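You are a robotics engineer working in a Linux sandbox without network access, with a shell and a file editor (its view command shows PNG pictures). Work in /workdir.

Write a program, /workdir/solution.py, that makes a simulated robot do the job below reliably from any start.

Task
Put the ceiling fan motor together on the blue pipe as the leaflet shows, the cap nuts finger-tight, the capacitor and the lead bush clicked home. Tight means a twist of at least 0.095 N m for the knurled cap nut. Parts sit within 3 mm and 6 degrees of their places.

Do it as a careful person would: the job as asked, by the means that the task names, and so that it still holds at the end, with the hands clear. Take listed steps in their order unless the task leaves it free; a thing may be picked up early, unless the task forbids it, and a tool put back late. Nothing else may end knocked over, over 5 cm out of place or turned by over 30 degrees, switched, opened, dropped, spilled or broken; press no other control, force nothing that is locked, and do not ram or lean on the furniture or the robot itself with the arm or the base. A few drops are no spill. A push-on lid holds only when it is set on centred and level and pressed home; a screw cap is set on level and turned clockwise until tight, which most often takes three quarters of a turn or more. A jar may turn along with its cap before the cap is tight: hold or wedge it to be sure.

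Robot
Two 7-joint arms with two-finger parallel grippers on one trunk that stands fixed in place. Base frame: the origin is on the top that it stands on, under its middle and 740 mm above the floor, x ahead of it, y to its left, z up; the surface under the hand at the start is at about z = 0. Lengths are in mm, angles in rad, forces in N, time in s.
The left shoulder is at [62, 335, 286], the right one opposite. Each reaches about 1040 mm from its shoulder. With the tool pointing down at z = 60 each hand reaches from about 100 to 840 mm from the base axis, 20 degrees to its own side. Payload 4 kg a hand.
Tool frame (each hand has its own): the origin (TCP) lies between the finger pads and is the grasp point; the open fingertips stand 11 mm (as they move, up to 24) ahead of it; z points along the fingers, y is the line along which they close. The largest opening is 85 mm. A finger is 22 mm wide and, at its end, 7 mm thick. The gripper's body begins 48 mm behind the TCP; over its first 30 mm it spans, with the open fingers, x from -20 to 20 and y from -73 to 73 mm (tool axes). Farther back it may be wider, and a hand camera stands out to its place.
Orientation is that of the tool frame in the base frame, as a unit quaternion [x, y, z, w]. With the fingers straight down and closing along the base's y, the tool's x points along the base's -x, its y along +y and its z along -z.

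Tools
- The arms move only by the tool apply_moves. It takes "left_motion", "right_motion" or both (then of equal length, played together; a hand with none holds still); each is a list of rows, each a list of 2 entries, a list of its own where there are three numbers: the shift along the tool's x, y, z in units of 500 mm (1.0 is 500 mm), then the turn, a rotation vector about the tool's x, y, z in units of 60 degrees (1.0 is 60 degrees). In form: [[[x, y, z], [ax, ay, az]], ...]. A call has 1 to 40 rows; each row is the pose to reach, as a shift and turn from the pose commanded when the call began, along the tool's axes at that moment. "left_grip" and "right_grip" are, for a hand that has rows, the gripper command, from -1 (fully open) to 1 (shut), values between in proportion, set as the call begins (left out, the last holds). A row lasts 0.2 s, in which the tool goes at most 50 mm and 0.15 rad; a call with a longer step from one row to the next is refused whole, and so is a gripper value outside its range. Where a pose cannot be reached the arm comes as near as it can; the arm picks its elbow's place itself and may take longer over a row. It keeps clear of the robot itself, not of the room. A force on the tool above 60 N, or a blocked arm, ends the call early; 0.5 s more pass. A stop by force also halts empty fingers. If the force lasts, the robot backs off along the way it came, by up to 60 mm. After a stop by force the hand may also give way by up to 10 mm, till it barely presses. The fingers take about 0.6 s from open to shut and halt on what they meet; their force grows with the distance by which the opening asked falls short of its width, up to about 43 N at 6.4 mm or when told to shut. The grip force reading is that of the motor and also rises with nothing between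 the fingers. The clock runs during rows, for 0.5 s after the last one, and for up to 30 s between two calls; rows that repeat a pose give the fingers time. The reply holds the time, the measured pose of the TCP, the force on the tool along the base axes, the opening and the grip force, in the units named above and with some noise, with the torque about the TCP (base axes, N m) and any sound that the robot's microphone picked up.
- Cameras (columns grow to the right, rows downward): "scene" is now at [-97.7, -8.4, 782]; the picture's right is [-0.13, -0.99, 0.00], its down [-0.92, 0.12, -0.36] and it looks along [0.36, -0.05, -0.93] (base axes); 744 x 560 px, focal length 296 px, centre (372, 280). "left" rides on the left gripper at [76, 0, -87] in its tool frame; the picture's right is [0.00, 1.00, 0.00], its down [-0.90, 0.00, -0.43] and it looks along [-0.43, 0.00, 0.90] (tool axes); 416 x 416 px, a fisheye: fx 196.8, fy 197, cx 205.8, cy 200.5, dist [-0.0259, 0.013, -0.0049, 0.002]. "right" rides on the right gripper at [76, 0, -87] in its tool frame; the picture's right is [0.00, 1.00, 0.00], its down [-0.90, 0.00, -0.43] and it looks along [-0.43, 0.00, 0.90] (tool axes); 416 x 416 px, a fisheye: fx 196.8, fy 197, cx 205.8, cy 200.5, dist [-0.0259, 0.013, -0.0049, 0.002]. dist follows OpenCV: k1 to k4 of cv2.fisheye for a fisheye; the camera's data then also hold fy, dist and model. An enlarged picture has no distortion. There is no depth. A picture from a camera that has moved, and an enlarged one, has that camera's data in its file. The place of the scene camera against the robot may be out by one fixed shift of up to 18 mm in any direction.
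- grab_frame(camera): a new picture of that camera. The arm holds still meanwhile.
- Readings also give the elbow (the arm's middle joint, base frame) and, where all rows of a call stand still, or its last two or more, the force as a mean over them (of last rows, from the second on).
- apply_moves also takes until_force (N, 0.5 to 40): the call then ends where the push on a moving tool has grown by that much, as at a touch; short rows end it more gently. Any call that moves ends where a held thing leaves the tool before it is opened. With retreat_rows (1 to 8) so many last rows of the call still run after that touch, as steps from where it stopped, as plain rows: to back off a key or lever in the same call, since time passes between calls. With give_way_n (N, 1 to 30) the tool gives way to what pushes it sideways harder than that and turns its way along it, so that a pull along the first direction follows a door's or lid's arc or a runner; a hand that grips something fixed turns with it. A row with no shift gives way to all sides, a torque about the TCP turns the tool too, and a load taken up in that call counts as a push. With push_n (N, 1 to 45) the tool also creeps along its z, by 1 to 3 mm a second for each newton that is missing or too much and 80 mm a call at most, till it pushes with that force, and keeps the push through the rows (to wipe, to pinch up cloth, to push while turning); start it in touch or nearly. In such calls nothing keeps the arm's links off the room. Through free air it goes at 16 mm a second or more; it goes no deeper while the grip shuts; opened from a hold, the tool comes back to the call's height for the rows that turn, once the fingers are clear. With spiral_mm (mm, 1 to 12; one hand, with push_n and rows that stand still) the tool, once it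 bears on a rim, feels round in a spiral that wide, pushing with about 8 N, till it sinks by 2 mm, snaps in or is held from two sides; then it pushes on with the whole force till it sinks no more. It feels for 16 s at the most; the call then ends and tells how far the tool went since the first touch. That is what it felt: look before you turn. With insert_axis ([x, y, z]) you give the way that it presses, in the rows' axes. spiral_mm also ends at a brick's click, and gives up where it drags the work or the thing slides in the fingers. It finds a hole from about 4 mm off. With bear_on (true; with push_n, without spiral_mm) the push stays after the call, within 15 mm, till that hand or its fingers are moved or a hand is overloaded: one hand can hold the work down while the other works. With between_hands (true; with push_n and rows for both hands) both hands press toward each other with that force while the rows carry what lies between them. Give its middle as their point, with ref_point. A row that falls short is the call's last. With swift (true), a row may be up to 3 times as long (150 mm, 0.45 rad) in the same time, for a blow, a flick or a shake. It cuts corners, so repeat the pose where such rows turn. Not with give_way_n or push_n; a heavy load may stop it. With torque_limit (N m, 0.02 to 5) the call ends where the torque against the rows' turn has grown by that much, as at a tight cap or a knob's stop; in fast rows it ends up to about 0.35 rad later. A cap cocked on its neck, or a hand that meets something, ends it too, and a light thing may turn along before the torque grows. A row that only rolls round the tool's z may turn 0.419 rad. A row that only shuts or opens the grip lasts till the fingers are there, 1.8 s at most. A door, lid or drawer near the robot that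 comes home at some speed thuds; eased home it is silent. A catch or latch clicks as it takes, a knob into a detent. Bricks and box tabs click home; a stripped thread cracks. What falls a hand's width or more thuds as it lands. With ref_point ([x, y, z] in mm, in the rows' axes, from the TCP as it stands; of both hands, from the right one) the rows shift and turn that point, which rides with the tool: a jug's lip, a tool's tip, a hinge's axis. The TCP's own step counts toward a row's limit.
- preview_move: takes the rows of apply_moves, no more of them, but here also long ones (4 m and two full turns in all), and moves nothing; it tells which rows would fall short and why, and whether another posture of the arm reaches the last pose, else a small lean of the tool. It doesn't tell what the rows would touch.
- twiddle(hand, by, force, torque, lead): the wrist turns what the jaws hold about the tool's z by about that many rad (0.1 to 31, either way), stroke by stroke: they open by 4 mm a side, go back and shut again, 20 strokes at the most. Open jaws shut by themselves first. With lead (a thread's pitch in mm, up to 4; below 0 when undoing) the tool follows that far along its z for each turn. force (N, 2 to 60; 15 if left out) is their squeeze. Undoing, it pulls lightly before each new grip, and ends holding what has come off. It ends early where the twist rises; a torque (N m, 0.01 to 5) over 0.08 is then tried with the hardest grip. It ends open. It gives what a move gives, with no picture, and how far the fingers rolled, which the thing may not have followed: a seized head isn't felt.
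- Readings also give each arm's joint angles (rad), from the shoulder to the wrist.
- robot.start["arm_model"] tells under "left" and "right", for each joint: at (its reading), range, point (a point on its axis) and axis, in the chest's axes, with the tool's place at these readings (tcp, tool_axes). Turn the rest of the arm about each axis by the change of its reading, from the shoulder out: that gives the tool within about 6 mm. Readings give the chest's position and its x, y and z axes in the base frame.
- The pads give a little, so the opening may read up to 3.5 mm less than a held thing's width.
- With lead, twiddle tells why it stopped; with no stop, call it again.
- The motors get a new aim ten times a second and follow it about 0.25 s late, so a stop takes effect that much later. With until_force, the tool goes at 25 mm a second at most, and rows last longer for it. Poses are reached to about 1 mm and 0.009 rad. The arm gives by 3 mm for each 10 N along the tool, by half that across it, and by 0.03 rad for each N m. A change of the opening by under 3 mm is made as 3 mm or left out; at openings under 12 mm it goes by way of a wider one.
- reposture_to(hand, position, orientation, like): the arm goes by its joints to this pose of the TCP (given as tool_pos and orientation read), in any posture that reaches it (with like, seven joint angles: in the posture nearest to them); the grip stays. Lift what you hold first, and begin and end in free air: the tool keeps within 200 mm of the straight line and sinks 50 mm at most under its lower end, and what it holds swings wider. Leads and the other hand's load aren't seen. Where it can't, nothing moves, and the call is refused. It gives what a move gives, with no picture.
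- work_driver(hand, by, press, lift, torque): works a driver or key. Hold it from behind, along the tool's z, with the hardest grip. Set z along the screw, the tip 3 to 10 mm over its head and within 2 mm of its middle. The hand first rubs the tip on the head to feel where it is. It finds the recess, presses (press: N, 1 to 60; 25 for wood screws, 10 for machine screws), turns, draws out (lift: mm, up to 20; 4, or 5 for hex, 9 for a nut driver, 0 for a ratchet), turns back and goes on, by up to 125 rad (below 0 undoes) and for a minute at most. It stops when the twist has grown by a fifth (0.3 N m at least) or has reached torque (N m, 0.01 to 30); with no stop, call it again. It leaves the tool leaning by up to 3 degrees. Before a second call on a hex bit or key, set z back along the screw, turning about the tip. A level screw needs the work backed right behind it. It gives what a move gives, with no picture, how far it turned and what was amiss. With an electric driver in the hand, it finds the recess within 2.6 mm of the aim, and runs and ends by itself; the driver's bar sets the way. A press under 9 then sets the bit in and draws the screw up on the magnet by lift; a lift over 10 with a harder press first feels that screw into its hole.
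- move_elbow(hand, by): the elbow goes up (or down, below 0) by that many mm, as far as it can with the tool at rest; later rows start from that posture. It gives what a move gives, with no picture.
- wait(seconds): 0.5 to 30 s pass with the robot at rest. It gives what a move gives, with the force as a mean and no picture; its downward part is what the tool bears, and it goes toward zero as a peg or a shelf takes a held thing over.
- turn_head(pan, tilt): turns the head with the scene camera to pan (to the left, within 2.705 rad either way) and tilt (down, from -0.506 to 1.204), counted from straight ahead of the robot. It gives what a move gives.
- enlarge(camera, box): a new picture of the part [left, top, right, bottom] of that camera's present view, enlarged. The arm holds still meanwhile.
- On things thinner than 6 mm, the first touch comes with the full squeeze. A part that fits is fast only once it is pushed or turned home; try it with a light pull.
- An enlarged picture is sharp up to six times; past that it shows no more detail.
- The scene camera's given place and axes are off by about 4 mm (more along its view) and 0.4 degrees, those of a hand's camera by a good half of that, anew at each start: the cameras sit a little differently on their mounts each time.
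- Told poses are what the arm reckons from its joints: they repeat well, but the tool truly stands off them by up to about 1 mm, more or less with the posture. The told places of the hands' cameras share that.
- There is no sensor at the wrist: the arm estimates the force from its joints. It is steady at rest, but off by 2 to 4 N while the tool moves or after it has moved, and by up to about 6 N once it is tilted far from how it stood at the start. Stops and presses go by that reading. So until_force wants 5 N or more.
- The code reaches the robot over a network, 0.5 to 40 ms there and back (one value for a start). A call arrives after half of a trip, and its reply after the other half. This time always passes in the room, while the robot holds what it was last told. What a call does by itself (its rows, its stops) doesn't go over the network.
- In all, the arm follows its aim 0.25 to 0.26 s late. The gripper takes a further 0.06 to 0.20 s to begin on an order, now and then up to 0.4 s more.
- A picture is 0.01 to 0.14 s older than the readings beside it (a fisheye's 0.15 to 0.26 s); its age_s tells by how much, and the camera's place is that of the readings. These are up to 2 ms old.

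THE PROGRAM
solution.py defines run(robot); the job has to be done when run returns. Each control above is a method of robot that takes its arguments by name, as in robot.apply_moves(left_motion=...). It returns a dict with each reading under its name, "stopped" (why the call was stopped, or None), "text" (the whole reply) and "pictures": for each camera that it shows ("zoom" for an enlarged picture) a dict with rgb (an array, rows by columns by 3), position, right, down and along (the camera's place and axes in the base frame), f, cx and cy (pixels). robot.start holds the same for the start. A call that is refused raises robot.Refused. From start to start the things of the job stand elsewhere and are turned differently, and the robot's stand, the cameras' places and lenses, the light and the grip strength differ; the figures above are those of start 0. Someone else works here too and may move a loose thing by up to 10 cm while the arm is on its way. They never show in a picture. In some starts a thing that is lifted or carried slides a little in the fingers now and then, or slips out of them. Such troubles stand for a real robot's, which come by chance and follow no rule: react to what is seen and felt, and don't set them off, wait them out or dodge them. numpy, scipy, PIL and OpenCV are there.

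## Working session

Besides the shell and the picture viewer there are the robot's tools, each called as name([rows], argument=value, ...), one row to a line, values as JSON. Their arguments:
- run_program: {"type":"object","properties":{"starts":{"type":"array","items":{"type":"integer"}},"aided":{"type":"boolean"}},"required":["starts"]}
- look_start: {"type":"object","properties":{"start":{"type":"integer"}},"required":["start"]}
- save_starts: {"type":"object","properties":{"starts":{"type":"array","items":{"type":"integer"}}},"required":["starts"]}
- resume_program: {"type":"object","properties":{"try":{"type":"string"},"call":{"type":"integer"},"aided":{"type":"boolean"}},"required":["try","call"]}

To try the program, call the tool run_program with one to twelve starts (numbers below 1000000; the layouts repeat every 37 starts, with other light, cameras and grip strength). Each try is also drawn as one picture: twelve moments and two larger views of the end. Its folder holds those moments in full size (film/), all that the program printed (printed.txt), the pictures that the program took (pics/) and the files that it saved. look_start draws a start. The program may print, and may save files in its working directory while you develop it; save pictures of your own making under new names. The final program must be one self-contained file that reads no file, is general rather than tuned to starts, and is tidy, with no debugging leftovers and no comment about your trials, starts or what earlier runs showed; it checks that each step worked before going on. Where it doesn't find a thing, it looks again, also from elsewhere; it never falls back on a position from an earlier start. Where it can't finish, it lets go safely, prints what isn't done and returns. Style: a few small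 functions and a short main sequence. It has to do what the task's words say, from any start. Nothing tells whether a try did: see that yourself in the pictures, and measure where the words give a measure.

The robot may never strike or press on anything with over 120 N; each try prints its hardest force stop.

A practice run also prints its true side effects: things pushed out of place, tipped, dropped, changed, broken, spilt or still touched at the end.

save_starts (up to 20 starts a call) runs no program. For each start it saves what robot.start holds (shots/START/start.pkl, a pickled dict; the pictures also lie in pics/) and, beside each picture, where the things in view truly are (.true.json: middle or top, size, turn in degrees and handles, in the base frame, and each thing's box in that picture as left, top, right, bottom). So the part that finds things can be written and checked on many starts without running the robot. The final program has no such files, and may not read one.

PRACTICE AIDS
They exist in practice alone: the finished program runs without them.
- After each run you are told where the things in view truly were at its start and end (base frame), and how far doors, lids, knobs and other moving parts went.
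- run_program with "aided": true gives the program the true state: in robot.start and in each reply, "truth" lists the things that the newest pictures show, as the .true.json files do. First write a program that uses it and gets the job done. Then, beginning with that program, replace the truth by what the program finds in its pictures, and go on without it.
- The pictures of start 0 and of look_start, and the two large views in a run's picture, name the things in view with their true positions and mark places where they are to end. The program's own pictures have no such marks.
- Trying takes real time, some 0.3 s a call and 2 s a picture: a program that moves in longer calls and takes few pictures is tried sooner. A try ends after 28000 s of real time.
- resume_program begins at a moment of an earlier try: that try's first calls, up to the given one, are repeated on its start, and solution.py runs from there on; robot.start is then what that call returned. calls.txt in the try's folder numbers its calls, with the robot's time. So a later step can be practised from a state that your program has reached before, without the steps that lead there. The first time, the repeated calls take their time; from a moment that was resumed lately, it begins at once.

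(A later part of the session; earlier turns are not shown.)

```bash
cd /workdir && for s in 21 24 30; do echo "== $s"; grep -E "twidd|TROUBLE|DISAG|tumbled" runs/024_start$s/log.txt | cut -c1-250 | sed 's/; the commanded.*//' ; done
```

```text
== 21
 192    433   seated black bearing False 3.1 TRUE [447.0, -35.0, 49.0] foot 44.0 tilt 0 DISAGREES
 238    520 TROUBLE spacer: the fingers did not get it
 250    546   tumbled spacer [462.8 140.7 0.0 | tilt 0.0 yaw 0.0] -> [460.2 141.2 0.0 | tilt 0.0 yaw 0.0] axis [  0.   0. 100.] 1.0 TRUE [460.0, 142.0, 5.0] foot 0.0 tilt 0
 445    910     . twidd l {'by': 25} [393.4 -89.5 121.8] F [ 0.8 -0.2 -0.3] gap 21.3 gf 0.1  
 447    981     . twidd l {'by': 25} [393.3 -88.6 119.6] F [ 1.1  0.2 -0.8] gap 20.7 gf 0.2  
 449   1032     . twidd l {'by': 25} [393.5 -89.6 118.2] F [ 1.3 -0.5 -1.1] gap 20.1 gf 0.1 the twist at the wrist rose to the torque asked for 
 474   1127     . twidd l {'by': 25} [500.1  17.8 124.3] F [ 0.  -0.4 -0.3] gap 20.1 gf 0.1  
 476   1198     . twidd l {'by': 25} [500.4  17.9 122.5] F [ 1.7 -0.8  0.3] gap 20.1 gf 0.0  
 478   1250     . twidd l {'by': 25} [499.9  18.  120.9] F [ 0.4 -0.5  0. ] gap 20.1 gf 0.1 the twist at the wrist rose to the torque asked for 
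 503   1306     . twidd l {'by': 25} [391.8  18.2 122.3] F [-0.1 -1.   0.3] gap 0.0 gf 27.3 the grip shut on nothing HEARD thud
 504   1308 TROUBLE nut: it did not run down tight
 524   1343   tumbled nut [577.3 63.8 0.0 | tilt 0.0 yaw 0.0] -> [577.6 63.8 0.0 | tilt 0.0 yaw 0.0] axis [  0.   0. 100.] 0.8 TRUE [577.0, 64.0, 8.0] foot 0.0 tilt 0
 542   1428     . twidd l {'by': 25} [392.8  18.1 121.1] F [ 0.6 -0.5 -0.6] gap 20.1 gf 0.1  
 544   1499     . twidd l {'by': 25} [392.5  17.6 119.7] F [ 0.  -0.9  0.1] gap 20.1 gf 0.0  
 546   1537     . twidd l {'by': 25} [392.3  18.1 118.2] F [ 0.9 -1.4  0.2] gap 20.1 gf 0.1 the twist at the wrist rose to the torque asked for 
 558   1552   tumbled nut [403.3 70.5 0.0 | tilt 0.0 yaw 0.0] -> [403.9 70.2 0.0 | tilt 0.0 yaw 0.0] axis [  0.   0. 100.] 1.0 TRUE [404.0, 71.0, 8.0] foot 0.0 tilt 0
 576   1646     . twidd l {'by': 25} [499.5 -89.4 121.2] F [ 0.4 -0.3 -0.4] gap 20.1 gf 0.1  
 578   1717     . twidd l {'by': 25} [500.4 -89.6 119.1] F [-0.7 -0.9 -0.1] gap 20.1 gf 0.0  
 580   1756     . twidd l {'by': 25} [499.9 -88.8 118.6] F [ 0.6 -1.2  0.8] gap 20.1 gf 0.1 the twist at the wrist rose to the torque asked for 
== 24
 236    510 TROUBLE spacer: the fingers did not get it
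 246    525   tumbled spacer [544.9 -289.9 0.0 | tilt 0.0 yaw 0.0] -> [541.2 -287.9 0.0 | tilt 0.0 yaw 0.0] axis [  0.   0. 100.] 1.1 TRUE [541.0, -287.0, 5.0] foot 0.0 tilt 0
 443    872     . twidd r {'by': 25} [438.9 -58.9 122.3] F [-1.  -0.5 -1.2] gap 20.1 gf 0.0  
 445    943     . twidd r {'by': 25} [439.4 -59.  118.1] F [-0.1 -0.2 -0.4] gap 20.1 gf 0.1  
 447    993     . twidd r {'by': 25} [439.1 -59.6 118.8] F [-1.   0.4 -0.1] gap 20.1 gf 0.1 the twist at the wrist rose to the torque asked for 
 472   1086     . twidd r {'by': 25} [331.9  47.  123.1] F [-2.  -0.2  0.4] gap 20.8 gf 0.1  
 474   1156     . twidd r {'by': 25} [331.7  46.9 119.2] F [-0.3  0.   1. ] gap 20.1 gf 0.1  
 476   1208     . twidd r {'by': 25} [332.   47.2 117.9] F [-0.7 -0.9  0.6] gap 20.1 gf 0.1 the twist at the wrist rose to the torque asked for 
 501   1265     . twidd r {'by': 25} [333.5 -59.4 121.4] F [-1.2 -0.4  1. ] gap 0.0 gf 22.5 the grip shut on nothing HEARD thud
 502   1266 TROUBLE nut: it did not run down tight
 522   1315   tumbled nut [238.5 335.3 0.0 | tilt 0.0 yaw 0.0] -> [238.3 336.3 0.0 | tilt 0.0 yaw 0.0] axis [  0.   0. 100.] 0.7 TRUE [238.0, 336.0, 8.0] foot 0.0 tilt 0
 546   1359   tumbled nut [404.1 155.1 0.0 | tilt 0.0 yaw 0.0] -> [404.4 155.4 0.0 | tilt 0.0 yaw 0.0] axis [  0.   0. 100.] 0.9 TRUE [404.0, 156.0, 8.0] foot 0.0 tilt 0
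 564   1444     . twidd r {'by': 25} [332.6 -60.3 120.2] F [-0.7 -0.9 -0.6] gap 20.8 gf 0.0  
 566   1516     . twidd r {'by': 25} [332.2 -60.5 118.4] F [-0.2  0.5 -0.2] gap 20.1 gf 0.1  
 568   1564     . twidd r {'by': 25} [332.7 -60.9 116.5] F [ 0.3 -0.2  0.5] gap 20.1 gf 0.0 the twist at the wrist rose to the torque asked for 
 583   1593   tumbled nut [327.8 -63.0 0.0 | tilt 0.0 yaw 0.0] -> [328.3 -56.3 4.4 | tilt 90.0 yaw -1.5] axis [  -2.6 -100.     0. ] 1.8 TRUE [328.0, -63.0, 6.0] foot -3.0 tilt 90
 602   1639   tumbled nut [327.5 -62.6 0.0 | tilt 0.0 yaw 0.0] -> [329.1 -56.2 4.4 | tilt 90.0 yaw -2.8] axis [ -4.9 -99.9   0. ] 1.9 TRUE [328.0, -63.0, 6.0] foot -3.0 tilt 90
 611   1662   tumbled nut [326.9 -64.1 0.0 | tilt 0.0 yaw 0.0] -> [327.5 -56.6 5.3 | tilt 90.0 yaw -2.7] axis [ -4.7 -99.9   0. ] 1.5 TRUE [328.0, -63.0, 6.0] foot -3.0 tilt 90
 638   1727   tumbled nut [252.7 79.1 0.0 | tilt 0.0 yaw 0.0] -> [252.5 79.3 0.0 | tilt 0.0 yaw 0.0] axis [  0.   0. 100.] 0.8 TRUE [252.0, 79.0, 8.0] foot 0.0 tilt 0
 656   1811     . twidd r {'by': 25} [439.3  47.3 120.3] F [ 0.1 -1.2  0.6] gap 20.8 gf 0.0  
 658   1881     . twidd r {'by': 25} [438.9  47.  119.4] F [-0.9 -2.4 -0.3] gap 20.1 gf 0.1  
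 660   1920     . twidd r {'by': 25} [439.2  47.  116.9] F [-1.5 -0.8 -0.5] gap 20.1 gf 0.1 the twist at the wrist rose to the torque asked for 
 704   1995 TROUBLE capacitor: the arm finds no way there
== 30
 304    514     . twidd r {'by': 25} [439.3  42.1 122.4] F [-1.3 -1.6  1.3] gap 0.0 gf 26.6 the grip shut on nothing 
 305    516 TROUBLE nut: it did not run down tight
 325    556   tumbled nut [259.6 190.4 0.0 | tilt 0.0 yaw 0.0] -> [260.0 190.7 0.0 | tilt 0.0 yaw 0.0] axis [  0.   0. 100.] 0.9 TRUE [260.0, 190.0, 8.0] foot 0.0 tilt 0
 343    641     . twidd r {'by': 25} [437.8  42.2 121.3] F [-0.5  0.5  0.6] gap 19.9 gf 0.1  
 345    712     . twidd r {'by': 25} [438.5  42.3 118.8] F [0.3 0.9 1.1] gap 19.9 gf 0.2  
 347    749     . twidd r {'by': 25} [437.7  42.1 119.2] F [-0.1  0.1  1.1] gap 19.9 gf 0.1 the twist at the wrist rose to the torque asked for 
 359    762   tumbled nut [451.3 -4.0 0.0 | tilt 0.0 yaw 0.0] -> [449.9 -11.2 5.6 | tilt 90.0 yaw -5.2] axis [ 9.1 99.6  0. ] 1.4 TRUE [451.0, -5.0, 6.0] foot -3.0 tilt 90
 366    775   tumbled nut [278.3 82.0 0.0 | tilt 0.0 yaw 0.0] -> [279.9 82.3 0.0 | tilt 0.0 yaw 0.0] axis [  0.   0. 100.] 1.4 TRUE [280.0, 81.0, 8.0] foot 0.0 tilt 0
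 384    865     . twidd r {'by': 25} [330.9 148.5 120.4] F [-0.3  0.1 -1.1] gap 19.9 gf 0.1  
 386    936     . twidd r {'by': 25} [331.2 148.7 119.4] F [-0.8  0.1  1.7] gap 19.9 gf 0.1  
 388    974     . twidd r {'by': 25} [331.7 148.8 117.2] F [-3.6 -0.1  1.6] gap 19.9 gf 0.2 the twist at the wrist rose to the torque asked for 
 400    997   tumbled nut [243.4 342.1 0.0 | tilt 0.0 yaw 0.0] -> [243.3 342.8 0.0 | tilt 0.0 yaw 0.0] axis [  0.   0. 100.] 2.0 TRUE [244.0, 341.0, 8.0] foot 0.0 tilt 0
 424   1038   tumbled nut [278.4 3.0 0.0 | tilt 0.0 yaw 0.0] -> [278.4 3.6 0.0 | tilt 0.0 yaw 0.0] axis [  0.   0. 100.] 1.7 TRUE [278.0, 2.0, 8.0] foot 0.0 tilt 0
 442   1122     . twidd r {'by': 25} [331.3  42.  120.5] F [ 0.1  0.2 -0.1] gap 19.9 gf 0.0  
 444   1192     . twidd r {'by': 25} [330.7  42.  119. ] F [ 0.4 -0.1  1.2] gap 19.9 gf 0.0  
 446   1231     . twidd r {'by': 25} [331.3  41.8 117.1] F [-0.8  0.7 -0.1] gap 19.9 gf 0.1 the twist at the wrist rose to the torque asked for 
 458   1246   tumbled nut [450.9 -4.2 0.0 | tilt 0.0 yaw 0.0] -> [450.5 -10.6 5.2 | tilt 90.0 yaw -3.9] axis [ 6.8 99.8 -0. ] 2.0 TRUE [451.0, -5.0, 6.0] foot -3.0 tilt 90
 477   1301   tumbled nut [450.8 -4.8 0.0 | tilt 0.0 yaw 0.0] -> [450.5 -11.1 5.6 | tilt 90.0 yaw -5.1] axis [ 8.8 99.6  0. ] 1.4 TRUE [451.0, -5.0, 6.0] foot -3.0 tilt 90
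 486   1314   tumbled nut [451.1 -4.4 0.0 | tilt 0.0 yaw 0.0] -> [449.9 -11.0 5.7 | tilt 90.0 yaw -6.2] axis [10.7 99.4  0. ] 1.5 TRUE [451.0, -5.0, 6.0] foot -3.0 tilt 90
 504   1360   tumbled nut [450.7 -4.6 0.0 | tilt 0.0 yaw 0.0] -> [451.0 -11.0 4.9 | tilt 90.0 yaw -2.7] axis [ 4.7 99.9  0. ] 1.9 TRUE [451.0, -5.0, 6.0] foot -3.0 tilt 90
 530   1431   tumbled nut [451.8 -5.3 0.0 | tilt 0.0 yaw 0.0] -> [450.1 -11.3 5.5 | tilt 90.0 yaw -6.2] axis [10.8 99.4 -0. ] 1.2 TRUE [451.0, -5.0, 6.0] foot -3.0 tilt 90
 548   1471   tumbled nut [451.4 -5.0 0.0 | tilt 0.0 yaw 0.0] -> [450.3 -11.3 5.5 | tilt 90.0 yaw -3.3] axis [ 5.7 99.8 -0. ] 1.3 TRUE [451.0, -5.0, 6.0] foot -3.0 tilt 90
 591   1641   tumbled nut [450.9 -6.4 0.0 | tilt 0.0 yaw 0.0] -> [450.8 -3.1 0.0 | tilt 0.0 yaw 0.0] axis [  0.   0. 100.] 2.4 TRUE [451.0, -5.0, 6.0] foot -3.0 tilt 90
 602   1666 TROUBLE nut: the fingers did not get it
 612   1696   tumbled nut [454.2 -6.2 0.0 | tilt 0.0 yaw 0.0] -> [451.3 -10.5 4.6 | tilt 90.0 yaw -4.9] axis [ 8.5 99.6  0. ] 1.7 TRUE [452.0, -4.0, 6.0] foot -3.0 tilt 90
 612   1696 TROUBLE Stopped, since no nut was found where it can be taken. Not fitted: nut, clip, capacitor, bush
```

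```bash
cd /workdir && ls && wc -l src/* && cat build.sh && cat src/a_geometry.py src/b_parts.py
```

```text
__pycache__
build.sh
dev
pics
runs
shots
solution.py
src
start0
  107 src/a_geometry.py
  162 src/b_parts.py
  309 src/c_vision.py
  149 src/d_arm.py
  144 src/e_bench.py
  186 src/f_steps.py
  599 src/g_shop.py
 1656 total
#!/bin/bash
# build.sh final | dev | fast  [steps to do] [cap on troubles] [run to resume] [step to resume at] [extra hook file]
cd /workdir
cat src/*.py | sed -e :a -e '/^\n*$/{$d;N;ba' -e '}' > solution.py
if [ "$1" != final ]; then (echo; echo "FAST, UPTO, CAP = $([ "$1" = fast ] && echo True || echo False), ${2:-None}, ${3:-10}"
  if [ -n "$4" ] && [ "$4" != - ]; then python3 -c "
import pickle,base64,zlib,sys
st=pickle.load(open('runs/$4/states.pkl','rb'))[$5]; print('resume at call',st['call'],file=sys.stderr)
print('FROM, STATE = $5,',repr(base64.b64encode(zlib.compress(pickle.dumps(st))).decode()))"; else echo "STATE = None"; fi
  cat dev/hooks.py $6) >> solution.py; fi
python3 -m py_compile solution.py && wc -l solution.py
"""Puts the ceiling fan motor together on the blue pipe, in the order of its leaflet.

Lengths are in mm and angles in rad. A pose is a 4 x 4 matrix in the base frame. The pose
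of a part has its origin in the middle of the part's foot and its z along the part's axis.
"""
from contextlib import suppress
from dataclasses import dataclass, replace
from itertools import islice, product

import cv2
import numpy as np
from numpy.linalg import inv
from scipy.ndimage import gaussian_filter1d
from scipy.spatial.transform import Rotation

UP = np.array([0., 0., 1.])
FULL_TURN = tuple(np.arange(24) * np.pi / 12)


class Failed(Exception):
    """A move or a step did not work."""


class Missing(Failed):
    """No part was found that can be taken."""


class NoWay(Failed):
    """The robot has refused a move."""


# ---------------------------------------------------------------- poses

def shift(x=0., y=0., z=0.):
    return np.array([[1, 0, 0, x], [0, 1, 0, y], [0, 0, 1, z], [0, 0, 0, 1.]])


def turn(x=0., y=0., z=0.):
    pose = np.eye(4)
    pose[:3, :3] = cv2.Rodrigues(np.array([x, y, z], float))[0]
    return pose


def at(pose):
    return pose[:3, 3]


def spin(pose):
    return Rotation.from_matrix(pose[:3, :3]).as_rotvec()


def heading(pose):
    return np.arctan2(pose[1, 0], pose[0, 0])


def downhill(pose):
    """The heading, in the pose's own frame, towards which it is tilted."""
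    return np.arctan2(-pose[2, 1], -pose[2, 0])


def carry(pose, points):
    return np.asarray(points) @ pose[:3, :3].T + at(pose)


def length(vectors):
    return np.linalg.norm(vectors, axis=-1)


def unit(vectors):
    return vectors / length(vectors)[..., None]


def apart(a, b):
    """Distance between two poses, seen from above."""
    return length(at(a)[:2] - at(b)[:2])


def alike(a, b, distance, angle):
    return length(at(a) - at(b)) < distance and np.trace(a[:3, :3].T @ b[:3, :3]) > 1 + 2 * np.cos(angle)


def at_height(pose, z):
    return shift(z=z - pose[2, 3]) @ pose


def pointing(yaw, lean=0.):
    """Fingers down with the hand camera towards yaw; a positive lean raises the camera."""
    return turn(z=yaw) @ turn(y=-lean) @ np.diag([1., -1, -1, 1])


def ring(radius, x=0., count=16):
    angles = np.arange(count) * 2 * np.pi / count
    return np.column_stack([x + radius * np.cos(angles), radius * np.sin(angles)])


def disc(radius):
    return np.vstack([ring(radius, count=10), ring(radius / 2, count=5)])


def patch(xs, ys):
    return np.array(list(product(xs, ys)), float)


def raised(points, z):
    return np.column_stack([points, np.full(len(points), z)])


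# ---------------------------------------------------------------- the things on the table

@dataclass
class Kind:
    """What a thing looks like, what room it takes and how it is held."""
    solids: tuple             # upright tubes: x, y, inner radius, outer radius, bottom, top
    level: float              # height of the marks
    marks: tuple = ()         # (colour, points seen from above), the first round; '-red' is any but red
    yaws: tuple = (0.,)       # headings that look different
    least: float = .5         # how well the marks must agree
    edges: tuple = ()
    mouth: tuple = ()         # an edge that is not seen when it is upside down
    width: float = 0.         # between the pads
    grip: float = 2.          # height of the fingertips over the foot
    sides: tuple = FULL_TURN  # where the hand camera may be
    leans: tuple = (0, .17, -.17, .35, -.35, .52, -.52, .75, -.75)
    lean: float = .55         # how far the hand may lean against the axis while fitting it

    @property
    def radius(self):
        return max(np.hypot(x, y) + outer for x, y, _, outer, _, _ in self.solids)

    @property
    def height(self):
        return max(solid[-1] for solid in self.solids)


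def rod(radius, top, x=0., y=0., bottom=0.):
    return x, y, -1e3, radius, bottom, top


def edge(contrast, *profile, xy=(0, 0)):
    """The outline of a turned shape, a profile of (radius, height); a radius below 0 is a hole's."""
    return np.array(contrast), np.array(profile, float), np.array([*xy, 0.])


LIGHT, RED, BRASS, BLUE, STEEL = np.array([[.6, .6, .6], [.8, -.8, 0], [.4, .4, -.8], [-.6, 0, .6], [0, .5, .8]])
PIPE = np.array([-.8, .3, .5])
STUDS = 53.4 * np.array([(1, 1), (-1, -1), (1, -1), (-1, 1)])
STUD_ENDS = tuple(edge(STEEL, (2.4, 59.5), (3, 58.9), (3, 52), xy=xy) for xy in STUDS)
ON_PIPE = 38.    # height of the housing's foot
RIDGE, LEDGE = 15., 8.    # heights of the washers' rail
CUP = 31.5       # from the shaft to the cup of the clip
HALF_TURN = tuple(np.arange(36) * np.pi / 36)

LEAFLET = Kind(
    (rod(100, 0),), 10, yaws=tuple(np.radians(a + b) for a in range(0, 360, 90) for b in range(-15, 16, 3)),
    marks=(('neutral', disc(8)), ('neutral', patch((-6, 4), range(-195, 196, 15))),
           ('table', patch((-22,), range(-195, 196, 15))), ('table', patch((-10, 0), (-240, 240)))))
KINDS = {
    'pipe': Kind(
        ((0, 0, 59.5, 69.5, 0, 48.5), *(rod(14, 4, x) for x in (-82, 82))), 48.5,
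        edges=(edge(PIPE, (69.5, 0), (69.5, 48.5)), edge(-LIGHT, (59.5, 48.5)), edge(-PIPE, (-59.5, 0), (-59.5, 48.5)))),
    'housing': Kind(
        (rod(69, 6), (0, 0, 56.5, 69, 0, 45), (0, 0, 56.5, 83, 32, 45), *(rod(3, 60, *xy, 45) for xy in STUDS)), 45,
        least=.3, width=42, grip=7, leans=(0,),
        marks=(('ruddy', ring(75, count=32)), ('grey', ring(61, count=32)), ('-ruddy', ring(61)), ('-ruddy', ring(92))),
        edges=(edge(RED, (83, 45)), edge(-RED, (66.2, 45)), edge(LIGHT, (21.05, 12)))),
    'cover': Kind(
        (rod(83, 3.6), rod(63, 11), rod(23, 24)), 3, width=45, grip=13,
        marks=(('ruddy', np.vstack([ring(79, count=32), ring(58)])), ('-ruddy', ring(88, count=32)), ('-copper', ring(46))),
        edges=(edge(RED, (83, 0), (83, 3.5)), edge(LIGHT, (22.5, 24)),
               *(edge(-RED, (-3.6, 0), (-3.6, 3.5), xy=xy) for xy in STUDS))),
    'stator': Kind(
        (rod(56, 40), rod(7, 118)), 36, width=12, grip=74,
        edges=(edge(-LIGHT, (3.4, 118)), edge(LIGHT, (11.15, 37)))),
    'leaning stator': Kind(
        (rod(56, 60), rod(35, 122)), 36, least=.42, width=12, grip=74,
        marks=(('warm', np.vstack([ring(46, count=32), ring(31)])), ('-warm', disc(18)), ('-warm', ring(66)))),
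    'rail': Kind(
        tuple(rod(24, 11, x) for x in range(-60, 61, 30)), 6, yaws=HALF_TURN,
        marks=(('warm', disc(10)), ('warm', patch(range(-72, 73, 12), (-16, 16))),
               ('-warm', patch(range(-72, 73, 12), (-29, 29))), ('-warm', patch((-90, 90), (-10, 0, 10))))),
    'rest': Kind(
        (rod(35, 25),), 25,
        marks=(('wood', ring(29)), ('wood', ring(25)), ('wood', ring(18)), ('table', ring(48)))),
    'clip': Kind(
        (rod(11, 16), rod(17, 16, CUP)), 16, yaws=tuple(np.arange(48) * np.pi / 24), width=21, grip=3,
        marks=(('white', ring(8.5)), ('white', ring(15, CUP)), ('-white', disc(3)),
               ('-white', np.vstack([ring(15)[3:-2], ring(21, CUP)[np.r_[-5:6]]]))),
        edges=(edge(LIGHT, (10.5, 16)), edge(-LIGHT, (6.3, 16)), edge(LIGHT, (16.7, 16), xy=(CUP, 0))),
        mouth=edge(-LIGHT, (14, 16), xy=(CUP, 0)), sides=tuple(np.radians((-20, 0, 20, 160, 180, 200)))),
    'lying capacitor': Kind(
        tuple(rod(15, 27, x) for x in (-13, 0, 13)), 17, yaws=HALF_TURN, width=27, grip=4, sides=(0, np.pi),
        marks=(('grey', disc(9)), ('white', patch(range(-20, 21, 5), (-4, 4))),
               ('grey', patch(range(-20, 21, 5), (-9, 9))), ('table', patch(range(-20, 21, 5), (-19, 19))),
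               ('-white', patch((-29, 29), (-8, 0, 8))))),
    'blue bearing': Kind(
        (rod(17.5, 11),), 11, least=.35, width=35,
        marks=(('bluer', ring(12.5)), ('lighter', ring(16)), ('lighter', ring(9)), ('-bluer', ring(7)), ('-lighter', ring(20))),
        edges=(edge(-BLUE, (10.4, 11)), edge(BLUE, (14.7, 11)))),
    'black bearing': Kind(
        (rod(16, 10),), 10, least=.35, width=32, grip=4,
        marks=(('lighter', ring(14.4)), ('lighter', ring(7.5)), ('-bluer', ring(12)),
               *(('-lighter', ring(radius)) for radius in (4, 11, 18))),
        edges=(edge(LIGHT, (8.8, 10)), edge(-LIGHT, (13.2, 10)))),
    'capacitor': Kind(
        (rod(13.5, 48),), 48, width=27, grip=26, lean=.1,
        marks=(('white', ring(12.5)), ('neutral', disc(9)), ('-white', disc(9)), ('-neutral', ring(19)),
               ('table', ring(40))),
        edges=(edge(-LIGHT, (11.4, 48)),)),
    'spacer': Kind(
        (rod(11, 9),), 9, least=.6, width=22,
        marks=(('yellower', ring(9.6)), ('-yellower', disc(2)), *((other, ring(18)) for other in ('-yellower', '-warm', '-white'))),
        edges=(edge(BRASS, (11, 0), (11, 9)), edge(-LIGHT, (8.2, 9)))),
    'bush': Kind(
        (rod(10, 14),), 7, least=.8, width=20, grip=3, lean=.1,
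        marks=(('dark', disc(8)), ('-dark', ring(18)), ('-neutral', ring(21))),
        edges=(edge(-LIGHT, (10, 0), (10, 13), (9, 14)), edge(-LIGHT, (3, 14))), mouth=edge(-LIGHT, (3, 14))),
    'nut': Kind(
        (rod(7, 15),), 7, least=.6, width=13.5, grip=3.5, lean=.1,
        marks=(('brass', disc(5)), ('-brass', ring(14))),
        edges=(edge(BRASS, (6.9, 0), (6.9, 8), (6.7, 10), (5.9, 12.2), (4.5, 13.8), (2.4, 14.8), (0, 15)),)),
    'washer': Kind(
        (rod(7, 3),), 18, width=14, grip=.5, lean=.8,
        marks=(('red', ring(5.2)), ('-red', ring(11))),
        edges=(edge(RED, (7.1, 0), (7.1, 3)), edge(-RED, (-3.3, 0), (-3.3, 3)))),
}
KINDS['upturned clip'] = replace(KINDS['clip'], marks=(), grip=1, sides=(0,), leans=(1.13, 1.))
KINDS['upturned bush'] = replace(KINDS['bush'], marks=(), grip=1, leans=(1.13, 1.),
                                 edges=(edge(-LIGHT, (10, 1), (10, 14)), edge(-LIGHT, (6.4, 14))))
HOUSING_ON_PIPE = replace(KINDS['housing'], level=ON_PIPE + KINDS['housing'].level, least=.5)


@dataclass(eq=False)
class Thing:
    name: str
    pose: np.ndarray
    score: float = 1.    # 0 once it was not there when it was to be taken

    @property
    def kind(self):
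        return KINDS[self.name]

    @property
    def part(self):
        """Its name, however it lies."""
        attitude, _, name = self.name.partition(' ')
        return name if attitude in ('lying', 'leaning', 'upturned') else self.name

    def stands_for(self, old):
        """Whether this is a new sight of an old thing."""
        distance = apart(self.pose, old.pose)
        if self.part == old.part:
            return distance < old.kind.radius + 15
        return distance < 8 and 'rail' not in (self.name, old.name)

    def solids(self):
        """Its tubes in the base frame."""
        tubes = np.array(self.kind.solids, float)
        middles = carry(self.pose, raised(tubes[:, :2], 0))
        return np.column_stack([middles[:, :2], tubes[:, 2:4], tubes[:, 4:] + self.pose[2, 3]])

    def bottom(self):
        return min(carry(self.pose, raised(ring(outer, x), z))[:, 2].min() for x, _, _, outer, *ends in self.kind.solids for z in ends)

    def rims(self):
        """Points round it and under it."""
        rims = [raised(ring(outer, x, 12), min(top, 30)) for x, _, _, outer, _, top in self.kind.solids]
        return carry(self.pose, np.vstack([*rims, np.zeros(3)]))
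```

```bash
cd /workdir && cat src/c_vision.py
```

```text
# ---------------------------------------------------------------- seeing

def project(view, points):
    rays = np.asarray(points, float) - view['position']
    x, y, z = rays @ view['right'], rays @ view['down'], rays @ view['along']
    scale = 1 / np.maximum(z, 1e-3)
    if view.get('model') == 'fisheye':
        angle = np.arctan2(np.hypot(x, y), z)
        scale = angle * np.polyval([*view['dist'][::-1], 1], angle ** 2) / (np.hypot(x, y) + 1e-9)
    return np.stack([view['cx'] + view['f'] * x * scale, view['cy'] + view['f'] * y * scale], -1)


def carried_view(pose, view):
    axes = {name: pose[:3, :3] @ view[name] for name in ('right', 'down', 'along')}
    return dict(view, position=carry(pose, view['position']), **axes)


def corrected(view, error):
    """The view with its camera shifted and turned by six numbers, in the camera's own axes."""
    axes = np.array([view['right'], view['down'], view['along']])
    right, down, along = turn(*error[3:])[:3, :3] @ axes
    return dict(view, position=view['position'] + error[:3] @ axes, right=right, down=down, along=along)


def colours_at(view, pixels):
    """Logarithms of red, green and blue at a two-dimensional array of pixels; nan off the picture."""
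    pixels = np.clip(pixels - .5, -9, 9999).astype(np.float32)
    return cv2.remap(np.log(view['rgb'].astype(np.float32) + 4), pixels[..., 0], pixels[..., 1],
                     cv2.INTER_LINEAR, borderValue=(np.nan,) * 3)


HUES = {'table': [(-.2, -.24), (-.13, -.33)], 'neutral': [(0, -.08), (-.05, .08)], 'brown': [(.33, -.19)],
        'wood': [(.27, -.52)], 'brass': [(.22, -.95), (0, -.7), (.05, -1.1)], 'copper': [(.58, -.75)],
        'red': [(.74, -.27)], 'blue': [(-.3, .45)], 'pipe': [(-.75, .2)]}


def sort_colours(image):
    """A mask (0 to 255) for each colour; hue and brightness are judged against the green of the table."""
    seen = ~np.isnan(image).any(-1)
    image = np.nan_to_num(image)
    hue = image[..., ::2] - image[..., 1:2]
    green = seen & (length(hue - np.float32(HUES['table'][0])) < .12)
    if green.sum() > 500:
        hue += HUES['table'][0] - np.median(hue[green], 0) + (.02, 0)
    nearest, least = np.zeros(seen.shape, np.uint8), np.full(seen.shape, np.inf, np.float32)
    for i, hues in enumerate(HUES.values()):
        for red, blue in hues:
            distance = (hue[..., 0] - red) ** 2 + .36 * (hue[..., 1] - blue) ** 2
            nearest[distance < least], least = i, np.minimum(distance, least)
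    masks = {name: seen & (nearest == i) for i, name in enumerate(HUES)}
    table = masks['table'].astype(np.float32)
    total, weight = (cv2.blur(cv2.blur(x, (61, 61)), (61, 61)) for x in (image[..., 1] * table, table))
    usual = (image[..., 1] * table).sum() / (table.sum() + 1)
    bright = image[..., 1] - (total + .01 * usual) / (weight + .01)
    masks['dark'] = (masks['neutral'] | masks['table']) & (bright < -.45)
    masks['table'] &= abs(bright) < .45
    masks['grey'] = masks['neutral'] & (bright > -.35)
    masks['white'] = masks['neutral'] & ((bright > .3) | (image[..., 1] > np.log(245)))
    masks['warm'] = masks['copper'] | masks['brown'] | masks['wood'] | masks['red']
    red, green, blue = np.moveaxis(cv2.GaussianBlur(image, (0, 0), .6) - cv2.GaussianBlur(image, (0, 0), 3), -1, 0)
    glaring = (image[..., 1] > np.log(215)) & (green > .08)
    masks.update(seen=seen, ruddy=hue[..., 0] > .06, lighter=green > .03, bluer=blue - red > .06,
                 yellower=(green - blue > .06) | glaring)
    return {name: cv2.GaussianBlur(mask * np.uint8(255), (0, 0), .7) for name, mask in masks.items()}


class Plan:
    """The table seen from straight above, a pixel to the millimetre, sorted into colours."""
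    LEVEL = 10.

    def __init__(self, views, low, high):
        self.eye, self.low = views[0]['position'], np.round(low)
        axes = (np.arange(a, b, dtype=np.float32) for a, b in zip(self.low, high))
        self.xy = np.stack(np.meshgrid(*axes, indexing='ij'), -1)
        image = np.full((*self.xy.shape[:2], 3), np.nan, np.float32)
        for view, row in product(views, range(3, len(image) - 3, 200)):
            strip = np.s_[row:min(row + 200, len(image) - 3), 3:-3]
            colours = colours_at(view, project(view, np.insert(self.xy[strip], 2, self.LEVEL, -1)))
            image[strip] = np.where(np.isnan(image[strip]), colours, image[strip])
        self.masks = sort_colours(image)

    def index(self, offsets):
        """How far these steps in x and y lead in a flattened mask."""
        return np.round(offsets).astype(int) @ (self.xy.shape[1], 1)

    def share(self, colour, places, points):
        """How much of these points round each place has this colour."""
        mask, index = self.masks[colour.lstrip('-')], self.index(places - self.low)
        share = sum(mask.take(index + offset, mode='clip').astype(np.float32) for offset in self.index(points)) / 255 / len(points)
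        return 1 - share if colour[0] == '-' else share

    def mostly(self, colour, size, share):
        """A mask of the places with more than this share of the colour in a square round them."""
        return cv2.blur(self.masks[colour], (size, size)) > 255 * share

    def clearance(self, places):
        """How far each place is from all that is not bare table."""
        distances = cv2.distanceTransform(self.mostly('table', 7, .5).astype(np.uint8), cv2.DIST_L2, 3)
        return distances.take(self.index(places - self.low), mode='clip')

    def slide(self, xy, level, new_level):
        """Where the line of sight through xy at one height is at another."""
        return self.eye[:2] + (xy - self.eye[:2]) * (self.eye[2] - new_level) / (self.eye[2] - level)

    def share_at(self, colour, thing, points):
        places = self.slide(carry(thing.pose, raised(points, 0))[:, :2], thing.kind.level, self.LEVEL)
        return self.share(colour, np.clip(places, self.xy[0, 0], self.xy[-1, -1]), np.zeros((1, 2))).mean()

    def bare(self, thing):
        return self.share_at('table', thing, disc(thing.kind.radius))

    def covered(self, places):
        """Whether the table is out of sight at each of these places."""
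        places = np.clip(self.slide(places, 0, self.LEVEL), self.xy[0, 0], self.xy[-1, -1])
        return self.share('table', places, disc(6)) < .6

    def takes_in(self, thing):
        return self.share_at('seen', thing, ring(thing.kind.radius + 4)) > .9

    def table(self):
        """The lowest and highest x and y of the table top."""
        _, labels, stats, _ = cv2.connectedComponentsWithStats(self.mostly('table', 9, .7).astype(np.uint8))
        points = self.xy[labels == 1 + np.argmax(stats[1:, cv2.CC_STAT_AREA])]
        return self.slide(np.percentile(points, (.2, 99.8), axis=0), self.LEVEL, 0)

    def find(self, kind, around=80):
        """(score, pose) of the places that show the marks of this kind and some table around them, the best first."""
        scale = (self.eye[2] - self.LEVEL) / (self.eye[2] - kind.level)
        (colour, points), step = kind.marks[0], 1 + int(kind.radius // 50)
        size = int(2 * abs(points).max()) + 5
        near = self.mostly(colour, size, .06) & self.mostly('table', size + around, .1)
        spots, found = self.xy[::step, ::step][near[::step, ::step]], []
        first = self.share(colour, spots, points * scale)
        for yaw in kind.yaws:
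            xy, score = spots[first > kind.least], first[first > kind.least]
            for colour, points in kind.marks[1:]:
                score = score * self.share(colour, xy, points @ turn(z=yaw)[:2, :2].T * scale)
                xy, score = xy[score > kind.least], score[score > kind.least]
            found.append(np.column_stack([score, xy, np.full(len(xy), yaw)]))
        found, results = np.vstack(found), []
        while len(found):
            best = found[np.argmax(found[:, 0])]
            same = length(found[:, 1:3] - best[1:3]) < 2 * kind.radius
            top = found[same & (found[:, 0] > .93 * best[0]) & (abs(found[:, 3] - best[3]) < .3)].mean(0)
            results.append((best[0], shift(*self.slide(top[1:3], self.LEVEL, kind.level)) @ turn(z=top[3])))
            found = found[~same]
        return results


def likeliest(views, poses, contrast, inside, outside):
    """Of many poses of a thing, the one at which its points inside stand out most evenly from those outside."""
    poses = np.array(poses)

    def shades(view, points):
        placed = points @ poses[:, :3, :3].transpose(0, 2, 1) + poses[:, None, :3, 3]
        return colours_at(view, project(view, placed)) @ contrast

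    pairs = [(shades(view, inside), shades(view, outside)) for view in views]
    clearness = np.min([(a.mean(1) - b.mean(1)) / (a.std(1) + b.std(1) + .2) for a, b in pairs], 0)
    return poses[np.argmax(np.nan_to_num(clearness, nan=-9))]


def turned_to_studs(views, pose, contrast, height):
    """The pose turned by up to 45 degrees, so that the places of the studs show this contrast."""
    inside, outside = (raised((STUDS[:, None] + points).reshape(-1, 2), height) for points in (disc(2), ring(5.5)))
    return likeliest(views, [pose @ turn(z=yaw) for yaw in np.arange(-.79, .79, .008)], contrast, inside, outside)


def tilted_stator(views, pose):
    """The stator's pose from two views: first the middle of its windings, then the bore of its shaft."""
    def tilts(pose, height, reach):
        return [pose @ shift(z=height) @ turn(x, y) @ shift(z=-height) for x, y in patch(*[np.arange(-reach, reach, .012)] * 2)]

    windings = RED, *(raised(np.vstack([ring(r, count=24) for r in radii]), 36) for radii in ((31, 43, 49), (21, 62)))
    bore = -LIGHT, raised(disc(2.5), 118), raised(ring(4.6), 118)
    pose = likeliest(views, [shift(x, y, 3) @ pose for x, y in product(range(-24, 25), repeat=2)], *windings)
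    pose = likeliest(views, [likeliest(views, tilts(pose, 36, .6) @ shift(z=z), *bore) for z in range(-6, 9, 2)], *bore)
    return likeliest(views, tilts(pose, 118, .12), *windings)


def clearness(views, poses, edges, margin):
    """How plainly (up to 1) the views show these edges at each of many poses, judged this many mm to either side."""
    shares, axes = [], poses[:, None, :3, 2]
    for view, (contrast, profile, middle) in product(views, edges):
        middles = poses[:, :3, :3] @ middle + poses[:, :3, 3]
        sight = unit(middles - view['position'])
        right = unit(np.cross(view['down'], sight))
        normals = ring(1, count=24) @ np.stack([right, np.cross(sight, right)], 1)
        rise = (normals * axes).sum(-1, keepdims=True)
        out = normals - rise * axes
        outmost = abs(profile[np.argmax(length(out)[..., None] * abs(profile[:, 0]) + rise * profile[:, 1], -1)])
        corners = middles[:, None] + outmost[..., :1] * unit(out) + outmost[..., 1:] * axes
        sides = np.roll(corners, 1, 1) - corners
        points, normals = np.hstack([corners + .25 * sides, corners + .75 * sides]), np.hstack([normals, np.roll(normals, 1, 1)])
        inside, outside = (colours_at(view, project(view, points + way * margin * normals)) @ contrast for way in (-1, 1))
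        weights = np.tile(length(np.cross(sides, sight[:, None])), 2)
        shares.append(np.average(np.tanh(4 * np.nan_to_num(inside - outside)), 1, weights))
    return np.average(shares, 0, [abs(profile[0, 0]) for _, profile, _ in edges] * len(views))


def tumbled(views, thing):
    """The pose of a part that may lean or lie on its side near its supposed place.

    Two level guesses and eight others are each improved by random steps that get ever smaller."""
    kind, random, count = thing.kind, np.random.default_rng(0), 100
    middle, radius, tall = shift(z=kind.height / 2), kind.solids[0][3], kind.height > kind.radius
    leans = np.vstack([np.zeros((2, 2)), ring(np.pi / 2 if tall else .5, count=8)])
    poses = np.array([thing.pose @ middle @ turn(*lean) for lean in leans])
    for scale in np.geomspace(1, .03, 16):
        poses, (shifts, turns) = np.repeat(poses, count, 0), random.normal(0, scale, (2, count * len(leans), 3))
        shifts[::count] = turns[::count] = turns[:None if tall else 2 * count, :2] = 0
        poses[:, :3, :3] = Rotation.from_rotvec(.3 * turns).as_matrix() @ poses[:, :3, :3]
        poses[:, :3, 3] += shifts * (kind.radius / 4 + 2)
        feet = poses @ inv(middle)
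        scores = clearness(views, feet, kind.edges, max(.3, scale * radius / 5))
        scores[feet[:, 2, 3] - radius * length(poses[:, :2, 2]) < -4] = -1
        best = np.argmax(scores.reshape(-1, count), 1) + np.arange(0, len(poses), count)
        poses, scores = poses[best], scores[best]
    best = np.argmax(scores * np.where(leans.any(1), 1, 1.1 if tall else 1.22))
    pose = poses[best] @ inv(middle)
    if best < 2 and abs(pose[2, 3] - thing.pose[2, 3]) < 3.5:
        return shift(*at(pose)[:2], thing.pose[2, 3]) @ turn(z=heading(pose if len(kind.yaws) > 1 else thing.pose))
    return pose


POINTS = 60


def outline(view, pose, edges):
    """Points of these edges as the view sees them, with their tangents and contrasts."""
    out = raised(ring(1, count=POINTS), 0) @ pose[:3, :3].T
    along, points = np.cross(pose[:3, 2], out), []
    for _, profile, middle in edges:
        radius, height = profile.T
        stack = carry(pose, middle) + abs(radius)[:, None, None] * out + height[:, None, None] * pose[:3, 2]
        across = np.cross(along, view['position'] - stack.mean(0))
        points.append(stack[np.argmax((stack * across).sum(-1) * np.sign(radius[0]), 0), np.arange(POINTS)])
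    return np.vstack(points), np.tile(along, (len(edges), 1)), np.repeat([e[0] for e in edges], POINTS, 0)


def find_edges(view, pose, edges, reach):
    """Where the picture shows each outline point, within reach mm: pixels, normals, found or not.

    The normals are scaled to the error that is expected: a pixel or 0.2 mm."""
    points, tangents, contrasts = outline(view, pose, edges)
    pixels, scale = project(view, points), view['f'] / length(points.mean(0) - view['position'])
    along = unit(project(view, points + .1 * tangents) - pixels)
    normals, span = along[:, ::-1] * (-1, 1), max(2, reach * scale)
    steps = np.arange(-span - 2, span + 2.1, .5)
    lines = pixels[:, None] + normals[:, None] * steps[:, None]
    profile = np.mean([colours_at(view, lines + k * along[:, None]) for k in (-1.5, 0, 1.5)], 0)
    fall = -np.nan_to_num(gaussian_filter1d((profile * contrasts[:, None]).sum(-1), 2, axis=1, order=1))
    peak = 4 + np.argmax(fall[:, 4:-4], 1)
    before, top, after = (fall[np.arange(len(peak)), peak + k] for k in (-1, 0, 1))
    offset = steps[peak] + np.clip(.25 * (before - after) / np.minimum(before - 2 * top + after, -1e-9), -.5, .5)
    found = (top >= before) & (top >= after) & (top > .015)
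    return pixels + normals * offset[:, None], normals / max(1, .2 * scale), found


def fit(model, spread, reach):
    """Fits model(x), a list of (view, pose, edges), to the pictures; x is expected within spread of 0.

    Each edge may also look a little too wide or narrow. Returns x and the share of the outline confirmed."""
    spread, x = np.array(spread, float), np.zeros(len(spread))
    for span in reach * np.array([1, .7, .4, .2, .15, .15]):
        pixels, normals, found = map(np.concatenate, zip(*(find_edges(*m, span) for m in model(x * spread))))

        def miss(x):
            drawn = np.vstack([project(m[0], outline(*m)[0]) for m in model(x * spread)])
            return ((drawn - pixels) * normals).sum(1)

        left, widths = miss(x), .7 * np.repeat(np.eye(len(found) // POINTS), POINTS, 0)
        slopes = np.column_stack([(miss(x + 1e-3 * d) - left) / 1e-3 for d in np.eye(len(x))] + [widths])
        prior, step = np.pad(x, (0, widths.shape[1])), np.zeros(slopes.shape[1])
        for scale in np.geomspace(2 * max(np.median(abs(left)), 1), 1, 8):
            weight = .2 * found / (1 + ((left + slopes @ step) / scale) ** 2) ** 2
            step = np.linalg.solve(slopes.T @ (weight[:, None] * slopes) + np.eye(len(step)), -slopes.T @ (weight * left) - prior)
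        x = x + step[:len(x)]
    return x * spread, np.mean(found & (abs(left + slopes @ step) < 1))


def refine(views, pose, edges, spread, reach=3.):
    """The pose, shifted and turned about its own axes until its edges lie on those in the views, and how well."""
    def moved(x):
        return shift(*x[:3]) @ pose @ turn(*x[3:])

    x, quality = fit(lambda x: [(view, moved(x), edges) for view in views], spread, reach)
    return moved(x), quality


def locate(view, part):
    """The pose of a part in a close view, which may show it a few millimetres off, or None."""
    tilt = .02 * (part.pose[2, 2] < .999)
    spread = {'stator': (1, 1, 1, .015, .015, 0), 'housing': (1, 1, 1, .01, .01, 0)}.get(part.name, (2, 2, .1, tilt, tilt, .03))
    best, pose = 0, None
    for xy in np.vstack([(0, 0), ring(4.5, count=6)])[:7 if part.name != 'stator' else 1]:
        found, quality = refine([view], shift(*xy) @ part.pose, part.kind.edges, spread)
        if quality > max(best + .05, .55 if part.name == 'stator' else .3):
            best, pose = quality, found
        if best > .85:
            break
    return None if part.name == 'capacitor' and tilt and best and not shows_dark_end(view, pose) else pose


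def shows_dark_end(view, pose):
    shades = colours_at(view, project(view, carry(pose, raised(disc(8), 48))[None]))
    return np.median(shades[..., 1]) < np.log(np.median(view['rgb'][..., 1]) + 4) - .5
```

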